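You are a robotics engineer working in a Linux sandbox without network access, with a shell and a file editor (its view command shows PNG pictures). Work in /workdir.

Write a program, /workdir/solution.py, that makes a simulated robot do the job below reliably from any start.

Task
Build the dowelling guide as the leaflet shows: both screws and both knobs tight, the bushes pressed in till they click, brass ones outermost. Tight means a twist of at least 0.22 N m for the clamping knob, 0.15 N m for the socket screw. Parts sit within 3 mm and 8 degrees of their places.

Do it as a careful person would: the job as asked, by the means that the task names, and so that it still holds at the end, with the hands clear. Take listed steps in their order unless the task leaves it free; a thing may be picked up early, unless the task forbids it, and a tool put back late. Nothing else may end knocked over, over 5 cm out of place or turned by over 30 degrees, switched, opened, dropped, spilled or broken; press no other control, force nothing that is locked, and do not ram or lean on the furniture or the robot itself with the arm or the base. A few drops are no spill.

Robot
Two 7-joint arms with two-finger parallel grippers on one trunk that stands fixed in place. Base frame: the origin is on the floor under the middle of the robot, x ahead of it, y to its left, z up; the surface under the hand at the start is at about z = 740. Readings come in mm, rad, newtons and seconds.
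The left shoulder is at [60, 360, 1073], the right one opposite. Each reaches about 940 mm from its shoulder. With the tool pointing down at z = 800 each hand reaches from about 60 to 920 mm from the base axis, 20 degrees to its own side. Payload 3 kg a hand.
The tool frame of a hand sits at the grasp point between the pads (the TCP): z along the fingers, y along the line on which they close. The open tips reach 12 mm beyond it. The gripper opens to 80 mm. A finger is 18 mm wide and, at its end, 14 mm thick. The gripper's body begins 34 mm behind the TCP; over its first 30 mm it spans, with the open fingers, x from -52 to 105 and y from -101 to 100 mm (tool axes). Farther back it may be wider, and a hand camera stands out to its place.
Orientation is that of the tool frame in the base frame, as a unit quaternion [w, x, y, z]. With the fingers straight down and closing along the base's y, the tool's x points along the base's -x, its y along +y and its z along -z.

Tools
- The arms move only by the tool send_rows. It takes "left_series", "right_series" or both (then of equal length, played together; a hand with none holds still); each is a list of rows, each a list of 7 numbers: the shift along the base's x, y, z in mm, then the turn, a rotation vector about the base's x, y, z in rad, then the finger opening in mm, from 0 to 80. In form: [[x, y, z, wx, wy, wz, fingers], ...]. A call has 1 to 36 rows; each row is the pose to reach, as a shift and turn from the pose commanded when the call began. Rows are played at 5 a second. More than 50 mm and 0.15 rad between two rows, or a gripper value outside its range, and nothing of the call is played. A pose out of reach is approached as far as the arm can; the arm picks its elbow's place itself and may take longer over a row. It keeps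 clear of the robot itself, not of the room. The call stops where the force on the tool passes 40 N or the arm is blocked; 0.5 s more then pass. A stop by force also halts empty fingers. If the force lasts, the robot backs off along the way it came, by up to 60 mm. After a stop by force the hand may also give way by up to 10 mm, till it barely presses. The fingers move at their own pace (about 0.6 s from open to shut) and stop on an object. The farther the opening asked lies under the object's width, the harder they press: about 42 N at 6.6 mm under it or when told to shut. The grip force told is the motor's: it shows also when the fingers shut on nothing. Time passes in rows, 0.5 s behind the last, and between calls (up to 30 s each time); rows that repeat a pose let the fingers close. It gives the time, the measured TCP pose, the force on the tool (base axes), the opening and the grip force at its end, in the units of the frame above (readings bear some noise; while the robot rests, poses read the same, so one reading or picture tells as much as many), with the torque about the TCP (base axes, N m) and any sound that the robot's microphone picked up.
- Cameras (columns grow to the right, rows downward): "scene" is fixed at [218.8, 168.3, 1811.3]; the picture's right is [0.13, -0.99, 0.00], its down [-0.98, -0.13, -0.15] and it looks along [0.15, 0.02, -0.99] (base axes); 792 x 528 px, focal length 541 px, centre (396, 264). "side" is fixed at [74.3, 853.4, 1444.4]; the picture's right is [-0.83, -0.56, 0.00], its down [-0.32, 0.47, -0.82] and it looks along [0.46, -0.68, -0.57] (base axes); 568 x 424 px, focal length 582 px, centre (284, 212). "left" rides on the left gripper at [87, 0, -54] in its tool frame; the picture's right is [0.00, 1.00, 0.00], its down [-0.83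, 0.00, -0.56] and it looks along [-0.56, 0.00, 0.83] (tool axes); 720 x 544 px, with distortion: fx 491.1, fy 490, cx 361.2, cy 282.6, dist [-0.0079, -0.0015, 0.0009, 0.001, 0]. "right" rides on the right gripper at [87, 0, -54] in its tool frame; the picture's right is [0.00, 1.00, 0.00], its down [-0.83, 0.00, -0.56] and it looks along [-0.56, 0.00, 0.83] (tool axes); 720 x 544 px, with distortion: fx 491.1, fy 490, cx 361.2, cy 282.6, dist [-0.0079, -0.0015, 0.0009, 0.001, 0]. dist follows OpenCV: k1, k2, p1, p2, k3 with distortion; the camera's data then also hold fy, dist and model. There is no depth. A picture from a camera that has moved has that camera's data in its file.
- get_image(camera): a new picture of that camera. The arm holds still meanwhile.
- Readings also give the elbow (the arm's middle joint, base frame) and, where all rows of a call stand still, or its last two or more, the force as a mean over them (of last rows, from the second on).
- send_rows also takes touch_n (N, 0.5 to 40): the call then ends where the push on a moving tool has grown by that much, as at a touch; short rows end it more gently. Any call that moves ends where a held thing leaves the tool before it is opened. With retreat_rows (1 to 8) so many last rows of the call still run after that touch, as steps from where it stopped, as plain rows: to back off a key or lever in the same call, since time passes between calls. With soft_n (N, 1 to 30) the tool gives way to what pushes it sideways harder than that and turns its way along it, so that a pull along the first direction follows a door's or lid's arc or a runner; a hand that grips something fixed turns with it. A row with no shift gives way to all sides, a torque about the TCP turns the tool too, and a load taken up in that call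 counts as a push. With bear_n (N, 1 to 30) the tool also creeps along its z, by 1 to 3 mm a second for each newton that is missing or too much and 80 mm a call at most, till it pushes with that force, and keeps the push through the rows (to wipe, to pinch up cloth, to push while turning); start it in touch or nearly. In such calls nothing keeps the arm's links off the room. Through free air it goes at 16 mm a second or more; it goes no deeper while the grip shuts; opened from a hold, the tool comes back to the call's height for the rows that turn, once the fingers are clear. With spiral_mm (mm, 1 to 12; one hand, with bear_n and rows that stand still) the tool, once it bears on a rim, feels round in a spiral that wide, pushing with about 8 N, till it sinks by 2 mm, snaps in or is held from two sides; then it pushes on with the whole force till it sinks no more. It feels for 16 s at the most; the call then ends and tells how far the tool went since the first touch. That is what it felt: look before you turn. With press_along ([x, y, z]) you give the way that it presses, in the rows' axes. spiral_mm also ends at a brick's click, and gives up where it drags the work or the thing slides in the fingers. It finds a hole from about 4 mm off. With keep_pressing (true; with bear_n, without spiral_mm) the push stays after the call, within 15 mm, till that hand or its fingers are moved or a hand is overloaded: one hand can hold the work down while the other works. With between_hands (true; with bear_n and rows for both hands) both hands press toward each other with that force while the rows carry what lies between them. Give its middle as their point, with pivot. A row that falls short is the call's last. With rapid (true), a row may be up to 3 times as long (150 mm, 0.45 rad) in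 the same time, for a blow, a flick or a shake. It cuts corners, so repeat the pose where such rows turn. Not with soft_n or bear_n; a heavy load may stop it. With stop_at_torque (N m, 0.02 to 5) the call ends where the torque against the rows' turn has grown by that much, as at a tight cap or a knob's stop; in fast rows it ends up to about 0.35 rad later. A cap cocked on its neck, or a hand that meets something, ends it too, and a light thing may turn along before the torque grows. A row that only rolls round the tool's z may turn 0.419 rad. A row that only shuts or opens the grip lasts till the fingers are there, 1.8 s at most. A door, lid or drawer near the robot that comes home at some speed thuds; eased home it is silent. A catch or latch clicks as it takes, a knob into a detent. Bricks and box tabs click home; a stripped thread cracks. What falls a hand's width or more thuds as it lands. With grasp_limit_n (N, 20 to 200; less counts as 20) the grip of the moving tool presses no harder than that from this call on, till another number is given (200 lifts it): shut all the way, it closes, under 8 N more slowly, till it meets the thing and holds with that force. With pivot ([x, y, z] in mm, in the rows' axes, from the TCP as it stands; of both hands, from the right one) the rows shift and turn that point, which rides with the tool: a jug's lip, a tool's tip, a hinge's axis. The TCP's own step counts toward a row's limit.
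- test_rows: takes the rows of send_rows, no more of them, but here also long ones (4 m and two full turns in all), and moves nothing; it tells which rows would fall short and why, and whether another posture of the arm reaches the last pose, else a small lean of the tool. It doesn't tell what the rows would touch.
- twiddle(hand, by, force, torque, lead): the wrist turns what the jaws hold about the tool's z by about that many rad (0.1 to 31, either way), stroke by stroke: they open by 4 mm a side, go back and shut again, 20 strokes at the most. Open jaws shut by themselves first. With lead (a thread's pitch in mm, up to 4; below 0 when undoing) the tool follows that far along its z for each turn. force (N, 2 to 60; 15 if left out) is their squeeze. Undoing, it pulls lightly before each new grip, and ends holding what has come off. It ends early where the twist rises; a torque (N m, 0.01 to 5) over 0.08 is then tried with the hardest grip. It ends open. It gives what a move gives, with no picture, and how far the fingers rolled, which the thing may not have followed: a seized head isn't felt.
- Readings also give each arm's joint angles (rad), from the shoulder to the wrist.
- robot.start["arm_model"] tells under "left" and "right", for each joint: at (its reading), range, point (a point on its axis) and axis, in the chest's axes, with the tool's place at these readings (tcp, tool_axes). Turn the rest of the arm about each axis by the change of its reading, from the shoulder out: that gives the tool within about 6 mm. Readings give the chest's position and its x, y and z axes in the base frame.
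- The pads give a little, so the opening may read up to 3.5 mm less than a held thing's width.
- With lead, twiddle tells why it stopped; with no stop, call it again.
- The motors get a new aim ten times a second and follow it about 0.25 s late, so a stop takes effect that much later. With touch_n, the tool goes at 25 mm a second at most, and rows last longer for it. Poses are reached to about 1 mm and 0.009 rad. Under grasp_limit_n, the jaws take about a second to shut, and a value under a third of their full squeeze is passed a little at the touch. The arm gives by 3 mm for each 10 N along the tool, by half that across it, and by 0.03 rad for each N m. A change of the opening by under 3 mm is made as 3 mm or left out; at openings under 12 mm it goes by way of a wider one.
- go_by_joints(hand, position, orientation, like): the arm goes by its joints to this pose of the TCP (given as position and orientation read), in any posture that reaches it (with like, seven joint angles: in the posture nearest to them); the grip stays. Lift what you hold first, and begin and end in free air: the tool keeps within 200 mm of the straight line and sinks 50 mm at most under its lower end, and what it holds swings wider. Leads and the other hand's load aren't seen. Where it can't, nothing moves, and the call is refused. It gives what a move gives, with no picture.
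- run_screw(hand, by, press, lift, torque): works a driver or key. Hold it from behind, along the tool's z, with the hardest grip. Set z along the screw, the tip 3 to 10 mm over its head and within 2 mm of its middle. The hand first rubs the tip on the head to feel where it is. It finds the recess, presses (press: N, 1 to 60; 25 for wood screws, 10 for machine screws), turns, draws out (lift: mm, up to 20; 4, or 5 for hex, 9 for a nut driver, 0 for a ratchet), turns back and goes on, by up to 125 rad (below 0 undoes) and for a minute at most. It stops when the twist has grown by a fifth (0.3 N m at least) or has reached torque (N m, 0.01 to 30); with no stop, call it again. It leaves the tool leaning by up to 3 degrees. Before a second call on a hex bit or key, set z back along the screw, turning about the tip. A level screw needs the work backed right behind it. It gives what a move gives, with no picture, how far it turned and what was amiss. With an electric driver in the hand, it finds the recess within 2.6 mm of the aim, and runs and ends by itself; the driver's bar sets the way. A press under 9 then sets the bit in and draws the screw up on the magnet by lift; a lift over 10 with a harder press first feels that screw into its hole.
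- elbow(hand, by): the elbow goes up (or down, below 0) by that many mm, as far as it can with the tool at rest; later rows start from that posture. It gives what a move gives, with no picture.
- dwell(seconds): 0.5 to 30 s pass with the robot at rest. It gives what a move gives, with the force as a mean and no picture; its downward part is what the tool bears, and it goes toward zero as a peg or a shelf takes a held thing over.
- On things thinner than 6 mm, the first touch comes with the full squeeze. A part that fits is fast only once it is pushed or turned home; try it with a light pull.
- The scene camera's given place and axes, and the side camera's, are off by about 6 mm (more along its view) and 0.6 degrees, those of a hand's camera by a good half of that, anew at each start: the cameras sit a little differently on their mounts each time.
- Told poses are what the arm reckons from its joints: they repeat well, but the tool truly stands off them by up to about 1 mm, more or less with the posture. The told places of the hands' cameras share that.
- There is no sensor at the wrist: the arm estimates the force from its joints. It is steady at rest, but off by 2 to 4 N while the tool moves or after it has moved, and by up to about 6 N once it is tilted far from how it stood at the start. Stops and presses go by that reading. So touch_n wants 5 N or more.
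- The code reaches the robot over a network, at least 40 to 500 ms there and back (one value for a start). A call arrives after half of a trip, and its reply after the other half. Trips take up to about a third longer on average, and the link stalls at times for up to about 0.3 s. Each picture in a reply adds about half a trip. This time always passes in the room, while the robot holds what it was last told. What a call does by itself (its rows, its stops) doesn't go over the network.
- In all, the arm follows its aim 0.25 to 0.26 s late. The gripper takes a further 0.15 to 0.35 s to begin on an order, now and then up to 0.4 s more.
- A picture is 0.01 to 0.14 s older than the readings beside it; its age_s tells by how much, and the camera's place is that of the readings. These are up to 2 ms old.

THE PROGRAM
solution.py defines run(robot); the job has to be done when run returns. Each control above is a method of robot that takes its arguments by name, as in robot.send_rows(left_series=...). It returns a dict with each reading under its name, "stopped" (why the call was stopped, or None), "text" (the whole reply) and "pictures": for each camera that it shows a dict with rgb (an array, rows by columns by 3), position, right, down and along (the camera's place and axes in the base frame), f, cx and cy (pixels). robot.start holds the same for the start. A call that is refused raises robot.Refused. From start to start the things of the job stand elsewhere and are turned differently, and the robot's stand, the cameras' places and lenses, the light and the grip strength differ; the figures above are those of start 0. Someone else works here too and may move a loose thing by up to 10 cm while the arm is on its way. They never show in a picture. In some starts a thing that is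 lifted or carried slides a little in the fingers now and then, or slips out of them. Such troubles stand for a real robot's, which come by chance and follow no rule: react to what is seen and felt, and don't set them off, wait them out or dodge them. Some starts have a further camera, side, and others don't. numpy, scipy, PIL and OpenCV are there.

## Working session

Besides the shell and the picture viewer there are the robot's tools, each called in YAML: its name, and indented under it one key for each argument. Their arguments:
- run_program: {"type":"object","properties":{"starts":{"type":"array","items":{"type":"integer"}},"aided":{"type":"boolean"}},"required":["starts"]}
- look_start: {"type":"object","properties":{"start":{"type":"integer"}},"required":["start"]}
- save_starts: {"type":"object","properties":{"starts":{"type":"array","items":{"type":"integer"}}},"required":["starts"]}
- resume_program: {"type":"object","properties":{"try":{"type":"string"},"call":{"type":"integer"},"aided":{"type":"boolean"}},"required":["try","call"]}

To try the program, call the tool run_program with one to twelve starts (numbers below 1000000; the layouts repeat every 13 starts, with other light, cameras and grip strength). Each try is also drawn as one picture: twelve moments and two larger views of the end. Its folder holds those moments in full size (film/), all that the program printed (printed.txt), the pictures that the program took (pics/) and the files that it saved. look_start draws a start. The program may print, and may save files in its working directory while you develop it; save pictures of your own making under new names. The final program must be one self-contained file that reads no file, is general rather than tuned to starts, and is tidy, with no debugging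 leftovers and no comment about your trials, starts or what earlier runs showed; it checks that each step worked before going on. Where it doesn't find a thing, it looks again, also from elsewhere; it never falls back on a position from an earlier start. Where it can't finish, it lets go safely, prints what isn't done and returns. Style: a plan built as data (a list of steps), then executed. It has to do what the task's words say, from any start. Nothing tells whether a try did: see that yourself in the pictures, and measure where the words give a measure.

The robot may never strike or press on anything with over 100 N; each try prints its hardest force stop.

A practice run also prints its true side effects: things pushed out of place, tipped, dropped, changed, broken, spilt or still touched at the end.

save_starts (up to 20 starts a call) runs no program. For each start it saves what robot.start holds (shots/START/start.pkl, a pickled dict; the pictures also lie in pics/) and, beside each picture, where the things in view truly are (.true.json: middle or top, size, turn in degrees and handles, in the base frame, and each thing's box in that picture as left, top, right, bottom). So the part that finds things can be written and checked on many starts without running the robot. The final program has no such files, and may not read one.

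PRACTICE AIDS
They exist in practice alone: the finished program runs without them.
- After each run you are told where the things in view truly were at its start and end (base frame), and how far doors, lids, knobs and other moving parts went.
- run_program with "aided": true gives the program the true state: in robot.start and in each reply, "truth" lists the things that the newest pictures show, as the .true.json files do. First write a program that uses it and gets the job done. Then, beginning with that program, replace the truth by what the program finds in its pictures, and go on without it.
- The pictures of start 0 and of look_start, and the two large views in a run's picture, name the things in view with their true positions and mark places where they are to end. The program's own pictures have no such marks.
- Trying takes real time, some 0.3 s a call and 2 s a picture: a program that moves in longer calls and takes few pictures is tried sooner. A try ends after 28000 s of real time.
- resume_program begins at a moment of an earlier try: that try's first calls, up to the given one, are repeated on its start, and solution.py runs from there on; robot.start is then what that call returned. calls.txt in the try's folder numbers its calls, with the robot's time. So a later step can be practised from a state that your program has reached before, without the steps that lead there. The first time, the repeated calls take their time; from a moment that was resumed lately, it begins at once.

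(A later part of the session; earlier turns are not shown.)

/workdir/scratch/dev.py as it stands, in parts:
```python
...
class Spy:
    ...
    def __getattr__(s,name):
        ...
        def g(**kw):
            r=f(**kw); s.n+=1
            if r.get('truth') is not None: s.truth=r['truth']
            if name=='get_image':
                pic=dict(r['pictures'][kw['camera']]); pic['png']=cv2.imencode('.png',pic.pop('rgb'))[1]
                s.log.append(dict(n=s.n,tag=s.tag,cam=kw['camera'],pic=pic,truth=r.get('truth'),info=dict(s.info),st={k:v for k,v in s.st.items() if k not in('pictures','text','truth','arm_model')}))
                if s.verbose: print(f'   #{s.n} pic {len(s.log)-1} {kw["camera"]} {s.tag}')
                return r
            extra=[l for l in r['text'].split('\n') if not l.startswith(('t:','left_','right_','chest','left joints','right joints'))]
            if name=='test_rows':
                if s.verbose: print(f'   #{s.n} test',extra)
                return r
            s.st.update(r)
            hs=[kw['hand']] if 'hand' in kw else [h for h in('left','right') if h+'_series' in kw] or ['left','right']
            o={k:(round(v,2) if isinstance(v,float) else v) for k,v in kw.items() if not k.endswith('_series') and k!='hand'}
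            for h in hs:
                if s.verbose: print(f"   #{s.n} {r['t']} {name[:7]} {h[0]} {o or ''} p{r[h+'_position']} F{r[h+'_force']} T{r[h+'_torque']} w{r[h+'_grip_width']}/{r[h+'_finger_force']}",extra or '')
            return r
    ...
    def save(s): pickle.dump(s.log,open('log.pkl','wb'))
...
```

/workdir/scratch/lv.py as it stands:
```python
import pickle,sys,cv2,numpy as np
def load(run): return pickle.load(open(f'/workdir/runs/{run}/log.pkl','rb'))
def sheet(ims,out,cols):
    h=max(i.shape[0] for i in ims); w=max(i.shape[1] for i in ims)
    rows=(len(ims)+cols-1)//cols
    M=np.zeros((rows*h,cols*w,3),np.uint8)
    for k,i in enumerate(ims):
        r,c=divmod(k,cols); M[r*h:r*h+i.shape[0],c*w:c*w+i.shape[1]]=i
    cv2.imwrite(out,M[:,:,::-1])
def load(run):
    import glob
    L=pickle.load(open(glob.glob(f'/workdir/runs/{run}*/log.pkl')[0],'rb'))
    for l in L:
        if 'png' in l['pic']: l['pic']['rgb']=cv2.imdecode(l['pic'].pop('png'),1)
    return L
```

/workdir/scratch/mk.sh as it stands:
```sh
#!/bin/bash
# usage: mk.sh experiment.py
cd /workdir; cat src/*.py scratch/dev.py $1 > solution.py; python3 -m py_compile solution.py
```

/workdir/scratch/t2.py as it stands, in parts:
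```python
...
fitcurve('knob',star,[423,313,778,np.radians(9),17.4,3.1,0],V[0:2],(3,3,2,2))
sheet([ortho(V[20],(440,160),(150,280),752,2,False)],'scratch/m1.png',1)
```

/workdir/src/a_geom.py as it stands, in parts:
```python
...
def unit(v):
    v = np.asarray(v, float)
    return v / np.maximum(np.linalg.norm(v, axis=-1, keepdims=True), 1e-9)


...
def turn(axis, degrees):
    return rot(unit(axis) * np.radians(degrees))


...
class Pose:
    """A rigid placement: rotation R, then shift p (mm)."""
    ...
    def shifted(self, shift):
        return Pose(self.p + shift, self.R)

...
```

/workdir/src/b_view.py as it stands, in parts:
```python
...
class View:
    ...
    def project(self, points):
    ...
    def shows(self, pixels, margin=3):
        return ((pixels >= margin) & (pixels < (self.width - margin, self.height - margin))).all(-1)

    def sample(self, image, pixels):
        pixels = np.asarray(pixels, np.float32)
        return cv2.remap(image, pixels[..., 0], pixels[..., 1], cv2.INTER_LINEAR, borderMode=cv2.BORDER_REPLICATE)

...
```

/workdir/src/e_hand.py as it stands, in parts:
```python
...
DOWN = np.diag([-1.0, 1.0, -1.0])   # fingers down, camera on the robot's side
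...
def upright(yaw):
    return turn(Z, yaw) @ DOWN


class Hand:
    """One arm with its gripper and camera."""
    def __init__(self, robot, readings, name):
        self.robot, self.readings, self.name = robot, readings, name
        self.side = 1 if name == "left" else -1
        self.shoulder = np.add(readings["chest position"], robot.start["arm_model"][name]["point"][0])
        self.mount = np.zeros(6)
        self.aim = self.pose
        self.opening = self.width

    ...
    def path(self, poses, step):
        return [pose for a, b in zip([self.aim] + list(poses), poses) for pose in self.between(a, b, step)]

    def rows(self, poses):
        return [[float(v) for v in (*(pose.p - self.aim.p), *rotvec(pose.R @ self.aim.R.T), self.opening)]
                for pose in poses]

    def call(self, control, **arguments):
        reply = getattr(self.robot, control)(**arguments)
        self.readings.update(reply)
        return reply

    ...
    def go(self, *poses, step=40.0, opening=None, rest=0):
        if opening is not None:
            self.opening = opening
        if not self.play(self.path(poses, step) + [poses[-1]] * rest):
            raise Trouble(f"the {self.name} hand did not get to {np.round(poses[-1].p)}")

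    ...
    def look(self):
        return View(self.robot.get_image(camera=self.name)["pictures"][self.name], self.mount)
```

```bash
cd /workdir; cat scratch/x3.py scratch/x4.py scratch/x5.py scratch/x6.py scratch/t1.py; cat shots/0/pics/*scene*.true.json | head -c 6000; ls shots/0 shots/0/pics
```

```text
def run(robot):
    robot,L,R=resumed(robot); robot.verbose=False
    def rep(tag):
        L.look(); s=near(robot,'screw',[508,161,785]); b=near(robot,'base',[480,115,788])
        print(tag,'yaw',round(L.lean_and_yaw(L.pose)[1],1),'p',L.pose.p,'Tz',L.readings['left_torque'],'F',L.force,'w',L.width,'screw',s['centre'],s['yaw'],'base',b['centre'],b['yaw'])
    try:
        rep('start')
        p=np.array([507.4,161,805.5])
        L.go(Pose(p,upright(-20)),rest=2); rep('open')
        L.fingers(0); rep('shut')
        for k in range(1,9):
            L.go(Pose(p,upright(-20-3*k)),rest=1); rep('turn')
        L.fingers(22); rep('open')
        L.go(L.aim.shifted(120*Z))
        # key
        L.go(Pose([450,330,980],upright(-90)))
        robot.verbose=True
        g=Pose([582,-75,860],upright(90))
        R.go(g.shifted(80*Z),opening=34); R.look(); R.go(g,step=15,rest=1); R.fingers(0); R.go(g.shifted(70*Z),step=15); R.look(); robot.things('key')
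        t=Pose([507.4,161,801+106+6],upright(90))
        L.go(Pose([420,400,980],upright(-90)))
        R.go(t.shifted(20*Z),t,rest=1); R.look(); robot.things('key')
        for tq in (0.3,0.5):
            R.call('run_screw',hand='right',by=3,press=10,lift=5,torque=tq); R.aim=R.pose; R.look(); robot.things('key','screw','base')
    except Trouble as e: print(e)
    robot.save()
def run(robot):
    T0=time.time()
    robot,L,R=resumed(robot); R.opening=0
    def lower(H,t,touch=6):
        H.play(H.path([t],3),touch_n=touch)
    try:
        for tq in (0.8,1.2):
            R.call('run_screw',hand='right',by=3,press=15,lift=5,torque=tq); R.aim=R.pose; R.look(); s=near(robot,'screw',[508,161,785]); b=near(robot,'base',[480,115,788]); print(s['yaw'],b['yaw'],b['centre'],time.time()-T0)
        R.go(R.aim.shifted(20*Z),step=10)
        t=Pose([582,-75,860],upright(90))
        R.go(t.shifted(75*Z),t.shifted(45*Z),rest=1); R.look(); robot.things('key')
        lower(R,t.shifted(-3*Z)); R.fingers(34); R.go(t.shifted(80*Z)); R.look(); robot.things('key')
        for p,yaw in (([520,-75,930],0),([520,-20,930],60),([520,-60,960],-60),([470,-75,900],0)):
            R.go(Pose(p,turn(Z,yaw)@turn(Y,12)@DOWN),rest=1,opening=80); R.look()
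        print(time.time()-T0)
    except Trouble as e: print(e)
    robot.save()
def run(robot):
    T0=time.time()
    robot=Spy(robot); rd=dict(robot.start)
    L,R=Hand(robot,rd,'left'),Hand(robot,rd,'right')
    def lower(H,t,touch=6,step=4):
        H.play(H.path([t],step),touch_n=touch)
    def pick(H,g,op,name):
        robot.tag=name
        H.go(Pose([g.p[0],g.p[1],910],g.R),g.shifted(45*Z),opening=op); H.look(); H.go(g,step=15,rest=1); H.fingers(0); H.go(Pose([g.p[0],g.p[1],910],g.R),step=30); H.look()
    def show(H,O):
        robot.tag='side'
        H.go(Pose([430,60,930],DOWN),rest=1)
        Rr=turn(Z,90*H.side)@turn(Y,-50)@DOWN
        O.go(Pose(np.array([430,60,905])-Rr@(np.array([87,0,-54])+240*np.array([-.562,0,.827])),Rr),rest=1); O.look()
        O.go(Pose([420,-H.side*330,980],upright(90*H.side)))
    def put(H,t,above,op,name):
        H.go(Pose([t.p[0],t.p[1],900],t.R),t.shifted((above+3)*Z),rest=1); H.look(); lower(H,t.shifted(-2*Z))
        if op is None: return
        H.fingers(op); H.go(Pose([t.p[0],t.p[1],900],t.R),step=30); H.look()
        s=near(robot,name,t.p); print('=>',name,s['centre'],s['yaw'],s['tilt'],s['foot_top_z'],round(time.time()-T0))
    try:
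        R.go(Pose([400,-380,1000],DOWN))
        pick(L,Pose([345,270,774],upright(-38)),44,'spacer'); put(L,Pose([461,201,800],upright(-90)),46,40,'spacer')
        pick(L,Pose([620,-22,767],upright(0)),42,'spacer'); put(L,Pose([461,29,802],upright(-90)),46,40,'spacer')
        pick(L,Pose([382,115,765],upright(-90)),54,'plate'); put(L,Pose([461,115,813],upright(-90)),24,50,'plate')
        for x,y in ((492,201),(548,29)):
            pick(L,Pose([x,300,776],upright(0)),34,'washer'); put(L,Pose([461,y,822.5],upright(-90)),12,32,'washer')
        pick(L,Pose([423,313,779],upright(9)),54,'knob'); show(L,R)
        put(L,Pose([461,201,849],upright(-30)),3,None,'knob'); L.look(); robot.things('knob')
        pick_time=time.time()
        L.call('twiddle',hand='left',by=12,force=15,torque=0.4,lead=1.25); L.aim=L.pose; L.opening=L.width; L.look(); robot.things('knob','spacer'); print(time.time()-pick_time)
    except Trouble as e: print(e)
    robot.save()
def run(robot):
    T0=time.time()
    robot,L,R=resumed(robot)
    def rep(name,p):
        L.look(); s=near(robot,name,p); b=near(robot,'base',[480,115,788]); sp=near(robot,'spacer',[461,201,789])
        print('=>',name,s['centre'],s['yaw'],s['tilt'],s['foot_top_z'],'base',b['centre'],b['yaw'],'spacer',sp['yaw'],'hand',round(L.lean_and_yaw(L.pose)[1],1),round(time.time()-T0))
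    def roll(p,y0,y1,dz,n): return [Pose(p+dz*k/n*Z,upright(y0+(y1-y0)*k/n)) for k in range(1,n+1)]
    try:
        L.opening=0; p=L.aim.p; robot.verbose=False
        y2=L.lean_and_yaw(L.pose)[1]
        L.play(roll(L.aim.p,y2,y2+60,0,15)); rep('knob',p); y2+=60
        p=p-5*Z; L.play([Pose(p,upright(y2))])
        for k in range(1,34):
            L.play([Pose(p,upright(y2-3*k))]*2)
            print('step',3*k,round(y2-L.lean_and_yaw(L.pose)[1],1),L.readings['left_torque'],L.force,L.width,[l for l in L.readings['text'].split('\n') if 'sound' in l])
            if k%4==0: rep('knob',p)
        robot.verbose=True
        L.fingers(50); L.go(L.aim.shifted(60*Z))
        g=Pose([530,249,775.5],upright(45))
        L.go(Pose([530,249,900],g.R),g.shifted(45*Z),opening=32); L.play(L.path([g],6),touch_n=8); L.fingers(0); L.go(Pose([530,249,900],g.R),step=30); L.look()
        robot.tag='side'
        L.go(Pose([430,60,930],DOWN),rest=1)
        Rr=turn(Z,90)@turn(Y,-50)@DOWN
        R.go(Pose(np.array([430,60,910])-Rr@(np.array([87,0,-54])+240*np.array([-.562,0,.827])),Rr),rest=1); R.look()
        R.go(Pose([420,-330,980],upright(90)))
        b=np.array(near(robot,'plate',[461,115,805])['centre']); print(b)
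        t=Pose([b[0]+0.9,b[1]+18,810+23.5],upright(-93))
        L.go(t.shifted(50*Z),t.shifted(3*Z),rest=1); rep('bush',t.p)
        L.play(L.path([t.shifted(-12*Z)],3),touch_n=6); rep('bush',t.p)
        L.play([L.aim]*10,bear_n=15); rep('bush',t.p)
        L.play([L.aim]*10,bear_n=30); rep('bush',t.p)
        L.fingers(30); L.go(L.aim.shifted(15*Z)); L.fingers(0)
        L.play(L.path([Pose([t.p[0],t.p[1],810+9+12-12],t.R)],2),touch_n=38); rep('bush',t.p)
        L.go(L.aim.shifted(60*Z)); rep('bush',t.p)
    except Trouble as e: print(e)
    robot.save()
exec(open('/workdir/scratch/v0.py').read())
L=load('004_start0')
plate=Shape([Prism(oblong(208,40),0,10,[circle(7,x) for x in(-54,-18,18,54)]+[circle(4.3,x) for x in (-86,86)])],2.5)
def pose(x): return Pose(np.array([382,115,752])+x[:3],rot(x[3:6])@turn(Z,-90))
for gam in (0.5,1,1.5,2.2):
  V=[View(L[i]['pic']) for i in (12,13,19,20,18,2,3,9,15,14)]
  for v in V: v.tone=cv2.GaussianBlur((v.rgb.astype(np.float32)/255)**gam,(0,0),0.6)*2
  x=np.zeros(12); x[6:]=np.load('scratch/mount0L.npy')
  for v in V: v.remount(x[6:])
  for reach in (4,3,2,2,2):
    M=[match(plate,pose(x),v,reach) for v in V]
    def res(x):
        r=[]
        for v,(P,q,n,c,off) in zip(V,M):
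            v.remount(x[6:]); r.append(((v.project(pose(x)(P))-q)*n).sum(1)*np.minimum(c/0.3,1))
        return np.r_[np.concatenate(r),x[6:9]/4,x[9:]/0.006,x[:3]/0.5*3,x[3:5]/0.001]
    s=least_squares(res,x,loss='cauchy',f_scale=max(0.4,reach/6),x_scale=np.r_[[1]*3,[.005]*3,[1]*3,[.005]*3]); x=s.x; r=res(x)
  np.set_printoptions(suppress=True,linewidth=200)
  c=np.concatenate([m[3] for m in M]); off=np.concatenate([m[4] for m in M])
  print(gam,np.round(x,4),np.median(abs(off[c>0.2])),np.median(off[c>0.2]))
  if gam==1: np.save('scratch/mount0L1.npy',x[6:])
{"time_s": 0.0, "things": [{"name": "dowelling guide base", "centre": [481.0, 115.0, 788.0], "size": [216.0, 92.0, 72.0], "yaw": -90.0, "tilt": 0, "foot_top_z": [752.0, 824.0], "box": [383, 184, 499, 245]}, {"name": "aluminium stop bar", "centre": [576.0, 126.0, 761.0], "size": [140.0, 22.0, 18.0], "yaw": -86.0, "tilt": 0, "foot_top_z": [752.0, 770.0], "box": [405, 160, 476, 176]}, {"name": "blue guide plate", "centre": [382.0, 115.0, 757.0], "size": [208.0, 40.0, 10.0], "yaw": -90.0, "tilt": 0, "foot_top_z": [752.0, 762.0], "box": [381, 248, 489, 281]}, {"name": "spacer block", "centre": [345.0, 270.0, 763.0], "size": [30.0, 30.0, 22.0], "yaw": -128.0, "tilt": 0, "foot_top_z": [752.0, 774.0], "box": [343, 262, 365, 284]}, {"name": "wide washer", "centre": [492.0, 300.0, 767.0], "size": [24.0, 24.0, 2.0], "yaw": -90.0, "tilt": 0, "foot_top_z": [766.0, 768.0], "box": [342, 192, 355, 204]}, {"name": "spacer block", "centre": [620.0, -22.0, 754.0], "size": [30.0, 30.0, 22.0], "yaw": 90.0, "tilt": 0, "foot_top_z": [743.0, 765.0]}, {"name": "wide washer", "centre": [548.0, 300.0, 767.0], "size": [24.0, 24.0, 2.0], "yaw": -90.0, "tilt": 0, "foot_top_z": [766.0, 768.0], "box": [346, 165, 358, 177]}, {"name": "clamping knob",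 "centre": [423.0, 313.0, 765.0], "size": [42.0, 37.0, 26.0], "yaw": 9.0, "tilt": 0, "foot_top_z": [752.0, 778.0], "box": [327, 219, 347, 241]}, {"name": "socket screw", "centre": [627.0, 123.0, 746.0], "size": [13.0, 13.0, 32.0], "yaw": 168.0, "tilt": 89, "foot_top_z": [740.0, 753.0], "box": [440, 138, 449, 155]}, {"name": "clamping knob", "centre": [286.0, 197.0, 765.0], "size": [42.0, 37.0, 26.0], "yaw": -164.0, "tilt": 0, "foot_top_z": [752.0, 778.0], "box": [377, 296, 398, 318]}, {"name": "socket screw", "centre": [332.0, -100.0, 757.0], "size": [13.0, 13.0, 32.0], "yaw": -105.0, "tilt": 82, "foot_top_z": [747.0, 767.0], "box": [538, 295, 546, 311]}, {"name": "brass bush", "centre": [265.0, 75.0, 753.0], "size": [20.0, 20.0, 20.0], "yaw": -3.0, "tilt": 0, "foot_top_z": [743.0, 762.0], "box": [444, 321, 454, 332]}, {"name": "steel bush", "centre": [263.0, -12.0, 753.0], "size": [20.0, 20.0, 20.0], "yaw": 12.0, "tilt": 0, "foot_top_z": [743.0, 762.0], "box": [488, 328, 499, 338]}, {"name": "steel bush", "centre": [530.0, 249.0, 762.0], "size": [20.0, 20.0, 20.0], "yaw": 71.0, "tilt": 0, "foot_top_z": [752.0, 771.0], "box": [371, 177, 382, 188]}, {"name": "brass bush", "centre": [324.0, -6.0, 762.0], "size": [20.0, 20.0, 20.0], "yaw": -56.0, "tilt": 0, "foot_top_z": [752.0, 771.0], "box": [489, 295, 500, 306]}, {"name": "t-handle hex key", "centre": [582.0, -75.0, 810.0], "size": [56.0, 16.0, 112.0], "yaw": -90.0, "tilt": 0, "foot_top_z": [754.0, 866.0]}]}shots/0:
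pics
start.pkl

shots/0/pics:
000_left.json
000_left.png
000_left.true.json
000_right.json
000_right.png
000_right.true.json
000_scene.json
000_scene.png
000_scene.true.json
000_side.json
000_side.png
000_side.true.json
```

View /workdir/start0/pics/000_scene.png

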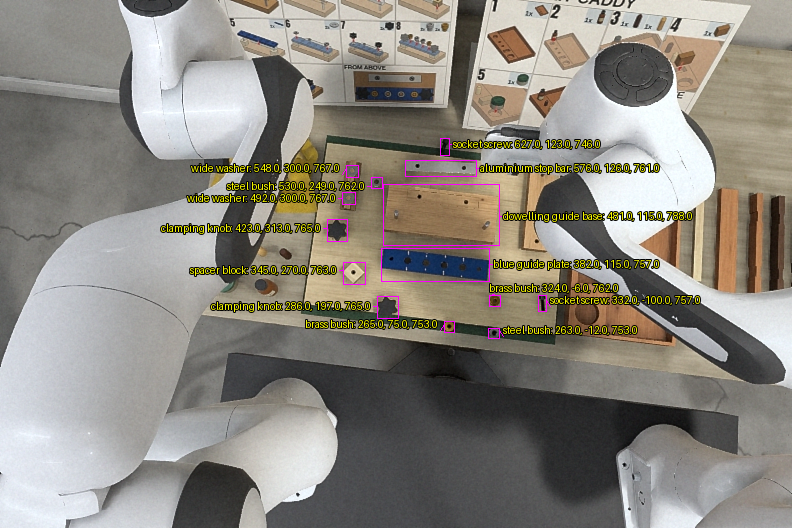

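View /workdir/start0/pics/000_right.png

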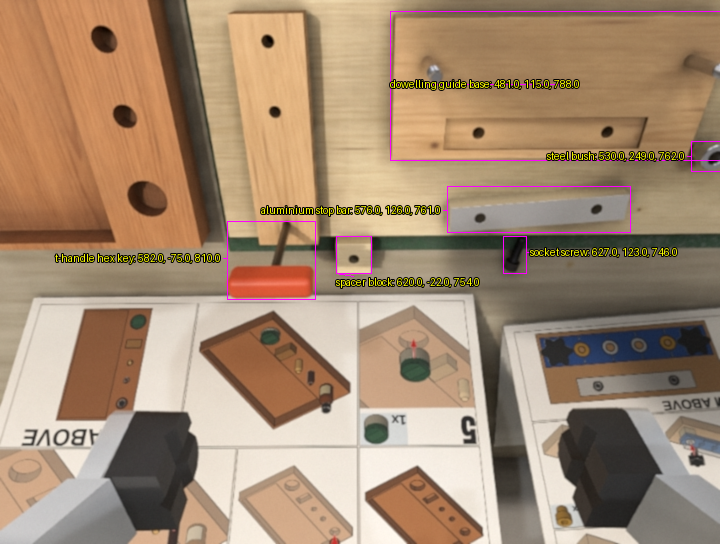

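```bash
cd /workdir; cat > scratch/all.py <<'E'
import pickle,cv2,numpy as np,json,sys
sys.path.insert(0,'scratch')
from lv import sheet
ims=[]
for k in range(13):
    s=pickle.load(open(f'shots/{k}/start.pkl','rb'))
    im=s['pictures']['scene']['rgb']
    im=cv2.resize(im,(528,352),interpolation=cv2.INTER_AREA).copy()
    cv2.putText(im,str(k),(5,25),0,0.9,(255,0,0),2)
    ims.append(im)
    print(k,list(s['pictures']),s['left_position'],s['right_position'],s['chest position'],np.round(s['pictures']['scene']['position']), s['left_orientation'], s['pictures']['scene']['rgb'].shape, s['pictures']['left']['rgb'].shape, round(s['pictures']['left']['f']))
sheet(ims[:12],'scratch/m1.png',3)
E
python3 scratch/all.py
python3 - <<'E'
import json,glob
for k in range(13):
    T={}
    for f in glob.glob(f'/workdir/shots/{k}/pics/*.true.json'):
        for t in json.load(open(f))['things']: T[(t['name'],tuple(t['centre']))]=t
    print(k)
    for (n,c),t in sorted(T.items()): print('   ',n[:14].ljust(14),[int(v) for v in c],int(t['yaw']),t['tilt'],end=';')
    print()
E
```

```text
0 ['scene', 'right', 'left', 'side'] [513.6, 428.0, 1074.0] [485.0, -11.5, 1066.9] [-0.1, 0.1, 1072.9] [ 219.  168. 1811.] [0.0, 0.0, 1.0, 0.0] (528, 792, 3) (544, 720, 3) 491
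1 ['scene', 'right', 'left', 'side'] [479.5, 415.7, 1069.3] [623.5, -6.9, 1010.0] [0.0, -0.3, 1072.9] [ 399.  248. 1847.] [0.0, 0.0, 1.0, 0.0] (528, 792, 3) (544, 720, 3) 491
2 ['scene', 'right', 'left', 'side'] [493.3, 250.3, 1097.6] [620.5, -257.5, 1008.3] [-0.0, 0.1, 1073.1] [ 159.   37. 1809.] [0.0, 0.0, 1.0, 0.0] (528, 792, 3) (544, 720, 3) 491
3 ['scene', 'right', 'left', 'side'] [400.6, 343.1, 1039.0] [663.7, -44.0, 1018.6] [0.1, 0.1, 1073.1] [  50.   14. 1748.] [0.0, 0.001, 1.0, 0.0] (528, 792, 3) (544, 720, 3) 491
4 ['scene', 'right', 'left', 'side'] [649.3, 251.9, 1031.5] [477.2, -282.1, 1064.8] [0.1, 0.1, 1073.1] [  88.   82. 1763.] [0.0, 0.001, 1.0, 0.001] (528, 792, 3) (544, 720, 3) 491
5 ['scene', 'right', 'left', 'side'] [581.0, 305.4, 1029.5] [406.5, -60.6, 1051.0] [-0.1, -0.1, 1073.0] [ 712.  -21. 1799.] [0.0, -0.001, 1.0, 0.0] (528, 792, 3) (544, 720, 3) 491
6 ['scene', 'right', 'left', 'side'] [526.7, 266.8, 1014.9] [537.8, -274.3, 1001.5] [0.3, -0.1, 1072.9] [ 107.  146. 2164.] [-0.001, -0.001, 1.0, 0.0] (528, 792, 3) (544, 720, 3) 491
7 ['scene', 'right', 'left', 'side'] [476.6, 404.7, 1083.4] [406.2, -58.8, 1099.6] [0.2, 0.0, 1072.8] [ 260.  100. 1841.] [0.0, 0.0, 1.0, -0.001] (528, 792, 3) (544, 720, 3) 491
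8 ['scene', 'right', 'left', 'side'] [611.1, 277.4, 1095.1] [552.9, -214.1, 1095.9] [0.1, 0.1, 1073.0] [ 139.  144. 1745.] [0.0, 0.0, 1.0, 0.0] (528, 792, 3) (544, 720, 3) 491
9 ['scene', 'right', 'left', 'side'] [486.2, 271.7, 1075.8] [525.2, -223.5, 1057.3] [-0.1, -0.0, 1073.0] [ 201.  147. 1803.] [-0.001, -0.001, 1.0, -0.001] (528, 792, 3) (544, 720, 3) 491
10 ['scene', 'right', 'left', 'side'] [567.3, 368.2, 1100.5] [615.9, -167.7, 1079.2] [-0.0, 0.1, 1073.1] [ 102.   37. 1816.] [0.0, -0.002, 1.0, -0.001] (528, 792, 3) (544, 720, 3) 491
11 ['scene', 'right', 'left', 'side'] [536.8, 433.0, 1064.1] [482.1, -57.4, 1044.9] [-0.0, 0.3, 1073.2] [  66.  156. 1810.] [0.0, 0.0, 1.0, 0.0] (528, 792, 3) (544, 720, 3) 491
12 ['scene', 'right', 'left', 'side'] [662.1, 145.6, 1018.0] [458.9, -252.9, 1000.2] [-0.1, 0.3, 1073.0] [ 614.  -68. 1809.] [0.0, -0.001, 1.0, 0.0] (528, 792, 3) (544, 720, 3) 491
0
    aluminium stop [576, 126, 761] -86 0;    blue guide pla [382, 115, 757] -90 0;    brass bush     [265, 75, 753] -3 0;    brass bush     [324, -6, 762] -56 0;    clamping knob  [286, 197, 765] -164 0;    clamping knob  [423, 313, 765] 9 0;    dowelling guid [481, 115, 788] -90 0;    socket screw   [332, -100, 757] -105 82;    socket screw   [627, 123, 746] 168 89;    spacer block   [345, 270, 763] -128 0;    spacer block   [620, -22, 754] 90 0;    steel bush     [263, -12, 753] 12 0;    steel bush     [530, 249, 762] 71 0;    t-handle hex k [582, -75, 810] -90 0;    wide washer    [492, 300, 767] -90 0;    wide washer    [548, 300, 767] -90 0;
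1
    aluminium stop [670, 105, 752] -92 0;    blue guide pla [432, 65, 757] -90 0;    brass bush     [448, -149, 762] -112 0;    brass bush     [647, -38, 762] -90 0;    clamping knob  [366, 40, 765] -173 0;    clamping knob  [474, 245, 765] -98 0;    dowelling guid [539, 47, 788] -79 0;    socket screw   [295, -80, 746] -61 90;    socket screw   [522, -92, 757] -108 82;    spacer block   [319, -166, 761] 107 26;    spacer block   [329, 210, 763] 40 0;    steel bush     [283, 143, 750] 68 180;    steel bush     [313, 298, 753] -65 0;    t-handle hex k [632, -125, 810] -90 0;    wide washer    [542, 250, 767] -90 0;    wide washer    [598, 250, 767] -90 0;
2
    aluminium stop [675, -85, 761] -90 0;    blue guide pla [482, -85, 757] -90 0;    brass bush     [496, 82, 762] 37 0;    brass bush     [603, 50, 762] -112 0;    clamping knob  [340, -142, 759] -93 90;    clamping knob  [471, 154, 765] -150 0;    dowelling guid [581, -85, 788] -90 0;    socket screw   [489, -217, 757] -173 82;    socket screw   [567, 62, 757] 61 82;    spacer block   [359, -296, 754] 177 0;    spacer block   [717, 129, 758] -151 23;    steel bush     [425, 87, 762] -16 0;    steel bush     [435, -195, 762] 89 0;    t-handle hex k [682, -275, 810] -90 0;    wide washer    [592, 100, 767] -90 0;    wide washer    [648, 100, 767] -90 0;
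3
    aluminium stop [575, 115, 761] -90 0;    blue guide pla [382, 115, 757] -90 0;    brass bush     [263, 184, 753] -29 0;    brass bush     [581, 230, 762] -57 0;    clamping knob  [365, 260, 765] 93 0;    clamping knob  [646, -1, 755] -103 52;    dowelling guid [481, 115, 788] -90 0;    socket screw   [262, 143, 748] -55 82;    socket screw   [643, 145, 745] 52 82;    spacer block   [269, 324, 761] 65 25;    spacer block   [310, -50, 763] -85 0;    steel bush     [239, 10, 750] 15 180;    steel bush     [265, -58, 753] 126 0;    t-handle hex k [582, -75, 810] -90 0;    wide washer    [492, 300, 767] -90 0;    wide washer    [548, 300, 767] -90 0;
4
    aluminium stop [641, -48, 761] 54 0;    blue guide pla [432, -85, 757] -90 0;    brass bush     [604, 51, 762] -111 0;    brass bush     [665, -208, 753] -107 0;    clamping knob  [342, -247, 765] -117 0;    clamping knob  [405, 146, 765] 76 0;    dowelling guid [531, -85, 788] -90 0;    socket screw   [542, -231, 757] -30 82;    socket screw   [672, -143, 748] -99 82;    spacer block   [341, 48, 763] 158 0;    spacer block   [359, -190, 763] -10 0;    steel bush     [290, -77, 750] -14 180;    steel bush     [334, -147, 762] -95 0;    t-handle hex k [632, -275, 810] -90 0;    wide washer    [542, 100, 767] -90 0;    wide washer    [598, 100, 767] -90 0;
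5
    aluminium stop [643, 112, 761] -71 0;    blue guide pla [432, 65, 757] -90 0;    brass bush     [284, 61, 750] -109 180;    brass bush     [673, 2, 753] -97 0;    clamping knob  [415, 299, 765] 45 0;    clamping knob  [447, -92, 765] 100 0;    dowelling guid [531, 65, 788] -90 0;    socket screw   [460, -170, 757] -179 82;    socket screw   [611, -44, 757] -11 82;    spacer block   [299, 126, 753] 14 8;    spacer block   [313, 188, 758] 134 23;    steel bush     [338, -18, 762] 13 0;    steel bush     [460, 199, 762] 98 0;    washer rest    [570, 250, 759] 0 0;    wide washer    [542, 250, 767] -90 0;    wide washer    [598, 250, 767] -90 0;
6
    aluminium stop [625, -35, 761] -90 0;    blue guide pla [432, -35, 757] -90 0;    brass bush     [375, 170, 762] 78 0;    brass bush     [500, -172, 762] -55 0;    clamping knob  [312, -114, 756] -88 0;    clamping knob  [315, 183, 756] 82 0;    dowelling guid [531, -35, 788] -90 0;    socket screw   [540, -191, 757] 179 82;    socket screw   [618, -146, 757] 92 82;    spacer block   [308, 103, 754] -94 0;    spacer block   [425, -209, 763] 33 0;    steel bush     [339, -2, 762] 79 0;    steel bush     [356, -43, 762] -90 0;    t-handle hex k [632, -225, 810] -90 0;    wide washer    [542, 150, 767] -90 0;    wide washer    [598, 150, 767] -90 0;
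7
    aluminium stop [625, 65, 761] -90 0;    blue guide pla [432, 65, 757] -90 0;    brass bush     [419, -170, 762] 133 0;    brass bush     [427, 198, 762] -94 0;    clamping knob  [409, 287, 765] -46 0;    clamping knob  [438, -84, 765] 44 0;    dowelling guid [531, 65, 788] -90 0;    pale filler st [416, 407, 765] 90 0;    socket screw   [604, -47, 757] 45 82;    socket screw   [671, 62, 746] -77 89;    spacer block   [350, 266, 763] 83 0;    spacer block   [365, -3, 763] 12 0;    steel bush     [330, 95, 762] 5 0;    steel bush     [501, 205, 762] -67 0;    wide washer    [542, 250, 767] -90 0;    wide washer    [598, 250, 767] -90 0;
8
    aluminium stop [700, -84, 761] -96 0;    blue guide pla [482, -85, 757] -90 0;    brass bush     [361, -145, 753] -83 0;    brass bush     [428, 123, 762] -27 0;    clamping knob  [411, -45, 765] -76 0;    clamping knob  [530, 117, 765] -89 0;    dowelling guid [581, -85, 788] -90 0;    socket screw   [452, -293, 757] 98 82;    socket screw   [651, 47, 757] 24 82;    spacer block   [410, -176, 763] -175 0;    spacer block   [507, 56, 763] 14 0;    steel bush     [384, -302, 762] 133 0;    steel bush     [655, -63, 762] -103 0;    t-handle hex k [682, -275, 810] -90 0;    wide washer    [592, 100, 767] -90 0;    wide washer    [648, 100, 767] -90 0;
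9
    aluminium stop [675, -35, 761] -90 0;    blue guide pla [482, -35, 757] -90 0;    brass bush     [697, 63, 762] -21 0;    brass bush     [763, -91, 750] 158 180;    clamping knob  [411, -8, 765] -41 0;    clamping knob  [519, 116, 765] -163 0;    dowelling guid [581, -35, 788] -90 0;    socket screw   [481, -243, 757] 33 82;    socket screw   [594, -271, 757] -124 79;    spacer block   [409, -234, 763] -174 0;    spacer block   [418, 78, 763] 122 0;    steel bush     [436, -169, 762] -126 0;    steel bush     [647, 101, 762] 150 0;    t-handle hex k [682, -225, 810] -90 0;    wide washer    [592, 150, 767] -90 0;    wide washer    [648, 150, 767] -90 0;
10

11
    aluminium stop [590, 47, 761] 70 0;    blue guide pla [382, 65, 757] -90 0;    brass bush     [262, 327, 749] 7 73;    brass bush     [569, 207, 762] 21 0;    clamping knob  [305, -157, 765] -31 0;    clamping knob  [346, 297, 765] 134 0;    dowelling guid [481, 65, 788] -90 0;    socket screw   [250, -125, 747] 147 75;    socket screw   [565, -55, 757] -51 82;    spacer block   [252, 50, 754] -141 8;    spacer block   [261, -65, 758] -62 23;    steel bush     [383, -115, 762] -98 0;    steel bush     [513, 202, 762] 28 0;    t-handle hex k [582, -125, 810] -90 0;    wide washer    [492, 250, 767] -90 0;    wide washer    [548, 250, 767] -90 0;
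12
    aluminium stop [675, -85, 761] -90 0;    blue guide pla [482, -85, 757] -90 0;    brass bush     [392, -88, 762] 0 0;    brass bush     [430, 30, 762] -21 0;    clamping knob  [475, 157, 765] -124 0;    clamping knob  [492, -303, 765] -86 0;    dowelling guid [581, -85, 788] -90 0;    socket screw   [370, -161, 753] 165 108;    socket screw   [436, -141, 757] -131 82;    spacer block   [384, 49, 763] 113 0;    spacer block   [408, -279, 763] -110 0;    steel bush     [356, -281, 753] -103 0;    steel bush     [674, -183, 762] -124 0;    washer rest    [620, 100, 759] 0 0;    wide washer    [592, 100, 767] -90 0;    wide washer    [648, 100, 767] -90 0;
```

View /workdir/scratch/m1.png

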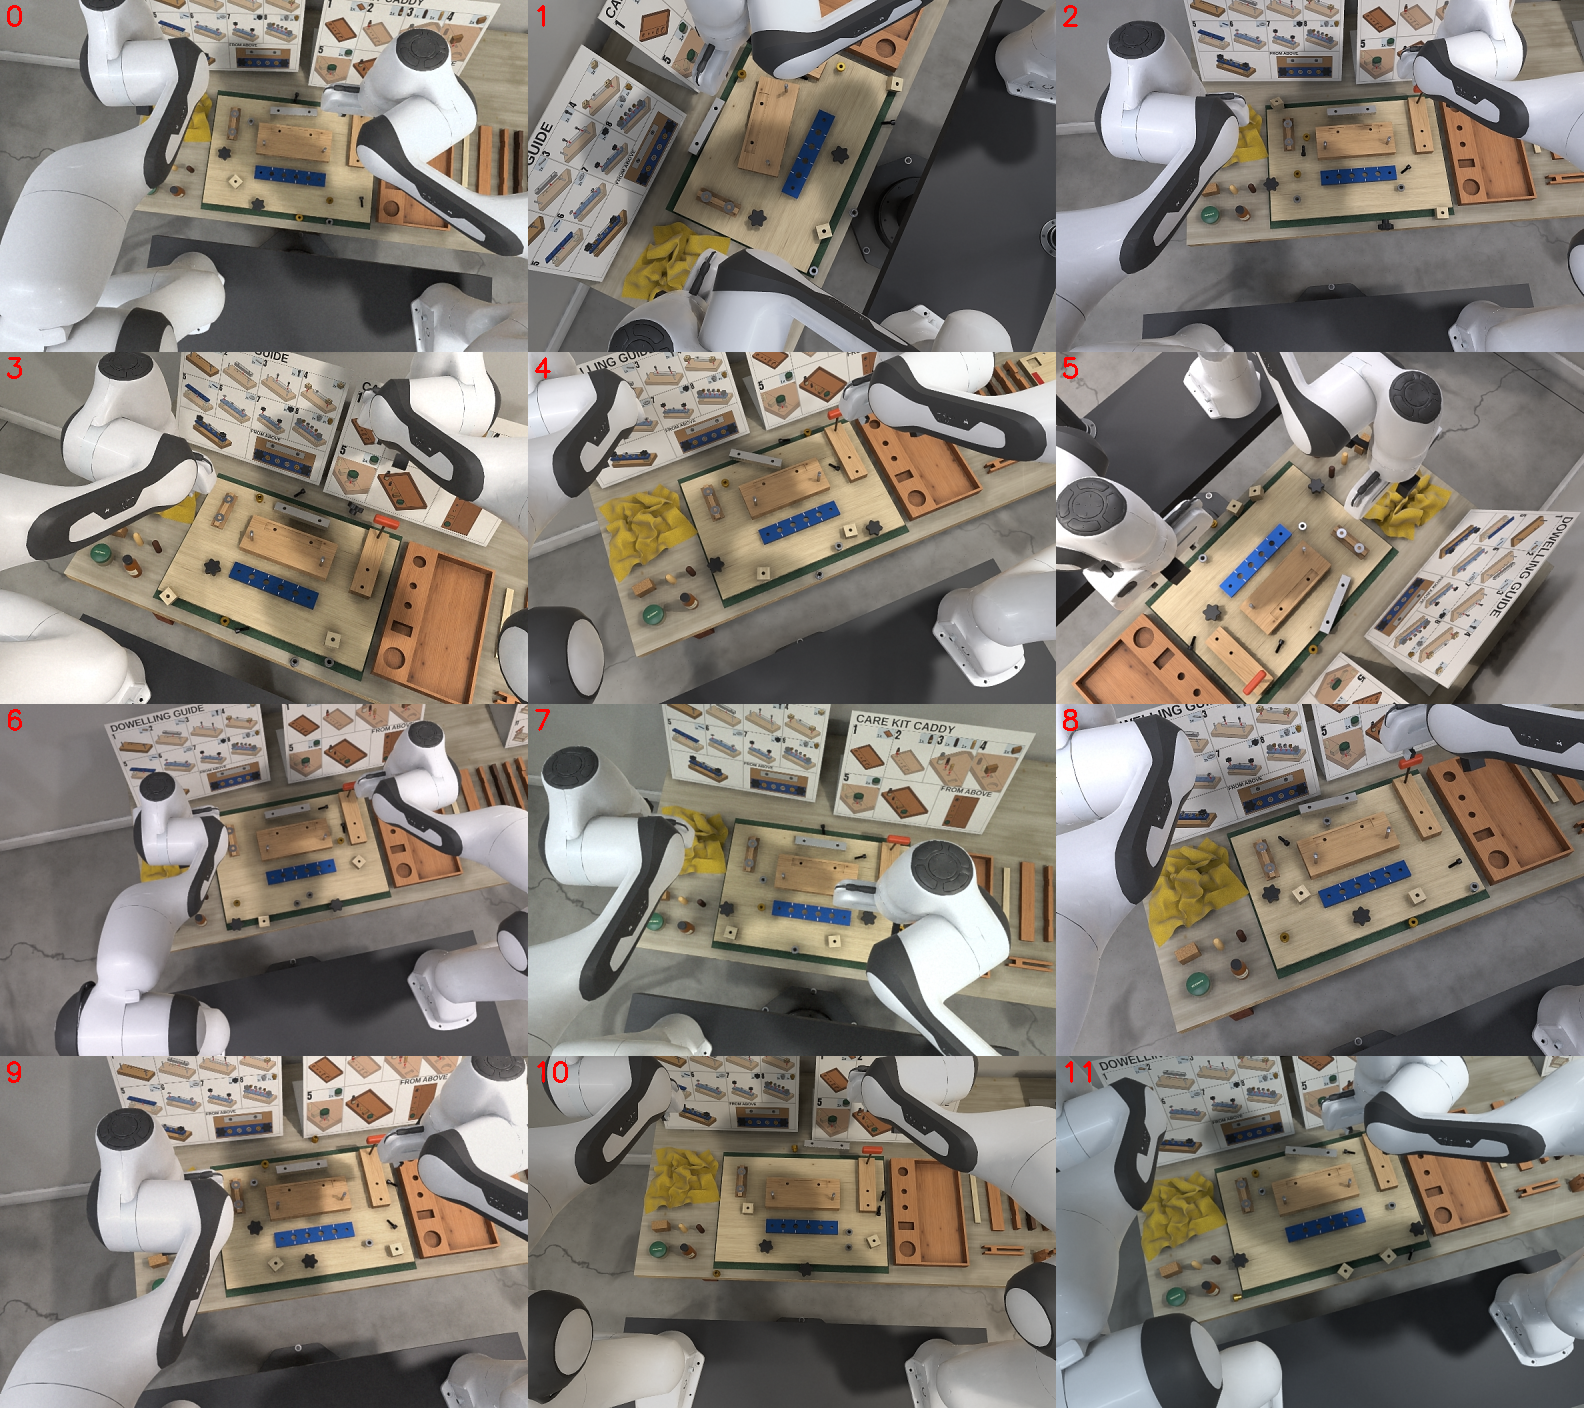

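```bash
cd /workdir; cat > scratch/x7.py <<'E'
CAM=Pose([87,0,-54],np.column_stack([[0,1,0],[-.827,0,-.562],[-.562,0,.827]]))
def viewpoint(target,dist,yaw,lean,up=0.1):
    R=turn(Z,yaw)@turn(Y,lean)@DOWN
    return Pose(target-R@CAM(dist*unit([0,-up,1])),R)
def both(L,R,a,b):
    pa,pb=L.path([a],45),R.path([b],45); n=max(len(pa),len(pb))+1
    pa+= [a]*(n-len(pa)); pb+=[b]*(n-len(pb))
    r=L.call('send_rows',left_series=L.rows(pa),right_series=R.rows(pb)); L.aim,R.aim=a,b
    if r['stopped'] or 'out of reach' in r['text']: L.aim,R.aim=L.pose,R.pose
def run(robot):
    T0=time.time()
    robot=Spy(robot,verbose=False); rd=dict(robot.start)
    L,R=Hand(robot,rd,'left'),Hand(robot,rd,'right')
    try:
        both(L,R,Pose([390,200,1100],turn(Z,-35)@turn(Y,5)@DOWN),Pose([390,-200,1100],turn(Z,35)@turn(Y,5)@DOWN))
        robot.tag='first'; V=[L.look(),R.look()]
        gx,gy=np.meshgrid(np.arange(150,850,2.),np.arange(-450,450,2.),indexing='ij'); P=np.stack([gx,gy,gx*0+762],-1)
        m=np.ones(gx.shape,bool)
        for v in V:
            uv=v.project(P); c=v.sample(v.rgb,uv).astype(float)
            m&=v.shows(uv)&(c[...,2]>1.5*c[...,0]+10)&(c[...,2]>1.15*c[...,1])
        m=cv2.morphologyEx(m.astype(np.uint8),cv2.MORPH_CLOSE,np.ones((5,5)))
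        n,lab,st,cen=cv2.connectedComponentsWithStats(m); k=1+st[1:,4].argmax()
        c=P[lab==k].mean(0); print('plate',c,st[k,4]*4,sorted(st[1:,4]*4)[-3:])
        for H,O in ((L,R),(R,L)):
            s=H.side
            park=Pose([380,-s*420,1000],upright(0))
            first=True
            for tag,t,d,yaw,lean in (('far',(180,s*140,-10),360,0,14),('near',(-20,s*140,-10),340,0,22)):
                p=viewpoint(c+t,d,yaw,lean); robot.tag=tag
                a,b=p.shifted(s*25*Y),p.shifted(-s*25*Y)
                if tag=='near': a,b=b,a
                if first:
                    both(L,R,*((a,park) if s>0 else (park,a))); first=False
                else: H.go(a,step=45,rest=1)
                H.look(); H.go(b,step=25,rest=1); H.look()
            robot.tag='calib'
            for t,d,yaw,lean in (((0,0,0),230,s*50,5),((20,0,0),250,0,30),((40,0,0),240,-s*90,0),((40,0,0),250,-s*140,25)):
                H.go(viewpoint(c+t,d,yaw,lean),step=45,rest=1); H.look()
    except Trouble as e: print(e)
    print('t',rd['t'],'real',time.time()-T0,'from',T0%10000)
    robot.save()
E
bash scratch/mk.sh scratch/x7.py
```

```text
(no output)
```

run_program:
  starts: [1,2,3,10]
  aided: true

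```text
start 1: the program ran to its end; ended at 42 s after 35 calls; force stops 0; side effects: none; picture: runs/015_start1/film.png
truly, at the start (base frame, mm): dowelling guide base middle [539.0, 47.0, 788.0], turned -79.0 degrees; aluminium stop bar middle [670.0, 105.0, 752.0], turned -92.0 degrees; blue guide plate middle [432.0, 65.0, 757.0], turned -90.0 degrees; spacer block middle [329.0, 210.0, 763.0], turned 40.0 degrees; wide washer middle [542.0, 250.0, 767.0], turned -90.0 degrees; spacer block middle [319.0, -166.0, 761.0], turned 107.0 degrees; wide washer middle [598.0, 250.0, 767.0], turned -90.0 degrees; clamping knob middle [474.0, 245.0, 765.0], turned -98.0 degrees; socket screw middle [295.0, -80.0, 746.0], turned -61.0 degrees; clamping knob middle [366.0, 40.0, 765.0], turned -173.0 degrees; socket screw middle [522.0, -92.0, 757.0], turned -108.0 degrees; brass bush middle [448.0, -149.0, 762.0], turned -112.0 degrees; steel bush middle [313.0, 298.0, 753.0], turned -65.0 degrees; steel bush middle [283.0, 143.0, 750.0], turned 68.0 degrees; brass bush middle [647.0, -38.0, 762.0], turned -90.0 degrees; t-handle hex key middle [632.0, -125.0, 810.0], turned -90.0 degrees
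truly, at the end (base frame, mm): dowelling guide base middle [539.0, 47.0, 788.0], turned -79.0 degrees; aluminium stop bar middle [670.0, 105.0, 752.0], turned -92.0 degrees; blue guide plate middle [432.0, 65.0, 757.0], turned -90.0 degrees; spacer block middle [329.0, 210.0, 763.0], turned 40.0 degrees; wide washer middle [542.0, 250.0, 767.0], turned -90.0 degrees; spacer block middle [319.0, -166.0, 761.0], turned 107.0 degrees; wide washer middle [598.0, 250.0, 767.0], turned -90.0 degrees; clamping knob middle [474.0, 245.0, 765.0], turned -98.0 degrees; socket screw middle [295.0, -80.0, 746.0], turned -61.0 degrees; clamping knob middle [366.0, 40.0, 765.0], turned -173.0 degrees; socket screw middle [522.0, -92.0, 757.0], turned -108.0 degrees; brass bush middle [448.0, -149.0, 762.0], turned -112.0 degrees; steel bush middle [313.0, 298.0, 753.0], turned -65.0 degrees; steel bush middle [283.0, 143.0, 750.0], turned 68.0 degrees; brass bush middle [647.0, -38.0, 762.0], turned -90.0 degrees; parts board middle [490.0, 65.0, 747.0], turned -90.0 degrees
plate [432.94  59.24 762.  ] 7140 [np.int32(1044), np.int32(7140)]
t 41.3 real 40.2092821598053 from 7847.19575047493

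start 2: the program ran to its end; ended at 51 s after 35 calls; force stops 0; side effects: none; picture: runs/015_start2/film.png
truly, at the start (base frame, mm): dowelling guide base middle [581.0, -85.0, 788.0], turned -90.0 degrees; aluminium stop bar middle [675.0, -85.0, 761.0], turned -90.0 degrees; blue guide plate middle [482.0, -85.0, 757.0], turned -90.0 degrees; spacer block middle [717.0, 129.0, 758.0], turned -151.0 degrees; wide washer middle [592.0, 100.0, 767.0], turned -90.0 degrees; spacer block middle [359.0, -296.0, 754.0], turned 177.0 degrees; wide washer middle [648.0, 100.0, 767.0], turned -90.0 degrees; clamping knob middle [471.0, 154.0, 765.0], turned -150.0 degrees; socket screw middle [489.0, -217.0, 757.0], turned -173.0 degrees; clamping knob middle [340.0, -142.0, 759.0], turned -93.0 degrees; socket screw middle [567.0, 62.0, 757.0], turned 61.0 degrees; brass bush middle [496.0, 82.0, 762.0], turned 37.0 degrees; steel bush middle [425.0, 87.0, 762.0], turned -16.0 degrees; steel bush middle [435.0, -195.0, 762.0], turned 89.0 degrees; brass bush middle [603.0, 50.0, 762.0], turned -112.0 degrees; t-handle hex key middle [682.0, -275.0, 810.0], turned -90.0 degrees
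truly, at the end (base frame, mm): dowelling guide base middle [581.0, -85.0, 788.0], turned -90.0 degrees; aluminium stop bar middle [675.0, -85.0, 761.0], turned -90.0 degrees; blue guide plate middle [482.0, -85.0, 757.0], turned -90.0 degrees; spacer block middle [717.0, 129.0, 758.0], turned -151.0 degrees; wide washer middle [592.0, 100.0, 767.0], turned -90.0 degrees; spacer block middle [359.0, -296.0, 754.0], turned 177.0 degrees; wide washer middle [648.0, 100.0, 767.0], turned -90.0 degrees; clamping knob middle [471.0, 154.0, 765.0], turned -150.0 degrees; socket screw middle [489.0, -217.0, 757.0], turned -173.0 degrees; clamping knob middle [340.0, -142.0, 759.0], turned -93.0 degrees; socket screw middle [567.0, 62.0, 757.0], turned 61.0 degrees; brass bush middle [496.0, 82.0, 762.0], turned 37.0 degrees; steel bush middle [425.0, 87.0, 762.0], turned -16.0 degrees; steel bush middle [435.0, -195.0, 762.0], turned 89.0 degrees; brass bush middle [603.0, 50.0, 762.0], turned -112.0 degrees; parts board middle [540.0, -85.0, 747.0], turned -90.0 degrees
plate [481.63 -85.9  762.  ] 7192 [np.int32(296), np.int32(308), np.int32(7192)]
t 50.5 real 41.870280027389526 from 7847.144304275513

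start 3: the program ran to its end; ended at 40 s after 35 calls; force stops 0; side effects: none; picture: runs/015_start3/film.png
truly, at the start (base frame, mm): dowelling guide base middle [481.0, 115.0, 788.0], turned -90.0 degrees; aluminium stop bar middle [575.0, 115.0, 761.0], turned -90.0 degrees; blue guide plate middle [382.0, 115.0, 757.0], turned -90.0 degrees; spacer block middle [269.0, 324.0, 761.0], turned 65.0 degrees; wide washer middle [492.0, 300.0, 767.0], turned -90.0 degrees; spacer block middle [310.0, -50.0, 763.0], turned -85.0 degrees; wide washer middle [548.0, 300.0, 767.0], turned -90.0 degrees; clamping knob middle [365.0, 260.0, 765.0], turned 93.0 degrees; socket screw middle [643.0, 145.0, 745.0], turned 52.0 degrees; clamping knob middle [646.0, -1.0, 755.0], turned -103.0 degrees; socket screw middle [262.0, 143.0, 748.0], turned -55.0 degrees; brass bush middle [581.0, 230.0, 762.0], turned -57.0 degrees; steel bush middle [265.0, -58.0, 753.0], turned 126.0 degrees; steel bush middle [239.0, 10.0, 750.0], turned 15.0 degrees; brass bush middle [263.0, 184.0, 753.0], turned -29.0 degrees; t-handle hex key middle [582.0, -75.0, 810.0], turned -90.0 degrees
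truly, at the end (base frame, mm): dowelling guide base middle [481.0, 115.0, 788.0], turned -90.0 degrees; aluminium stop bar middle [575.0, 115.0, 761.0], turned -90.0 degrees; blue guide plate middle [382.0, 115.0, 757.0], turned -90.0 degrees; spacer block middle [269.0, 324.0, 761.0], turned 65.0 degrees; wide washer middle [492.0, 300.0, 767.0], turned -90.0 degrees; spacer block middle [310.0, -50.0, 763.0], turned -85.0 degrees; wide washer middle [548.0, 300.0, 767.0], turned -90.0 degrees; clamping knob middle [365.0, 260.0, 765.0], turned 93.0 degrees; socket screw middle [643.0, 145.0, 745.0], turned 52.0 degrees; clamping knob middle [646.0, -1.0, 755.0], turned -103.0 degrees; socket screw middle [262.0, 143.0, 748.0], turned -55.0 degrees; brass bush middle [581.0, 230.0, 762.0], turned -57.0 degrees; steel bush middle [265.0, -58.0, 753.0], turned 126.0 degrees; steel bush middle [239.0, 10.0, 750.0], turned 15.0 degrees; brass bush middle [263.0, 184.0, 753.0], turned -29.0 degrees; parts board middle [440.0, 115.0, 747.0], turned -90.0 degrees
plate [380.46 115.32 762.  ] 7076 [np.int32(4), np.int32(2088), np.int32(7076)]
t 39.6 real 36.175376176834106 from 7847.145834207535

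start 10: the program ran to its end; ended at 40 s after 35 calls; force stops 0; side effects: none; picture: runs/015_start10/film.png
truly, at the start (base frame, mm): 
truly, at the end (base frame, mm): 
plate [431.06  14.86 762.  ] 7320 [np.int32(1680), np.int32(7320)]
t 39.8 real 35.94417119026184 from 7847.153200149536
```

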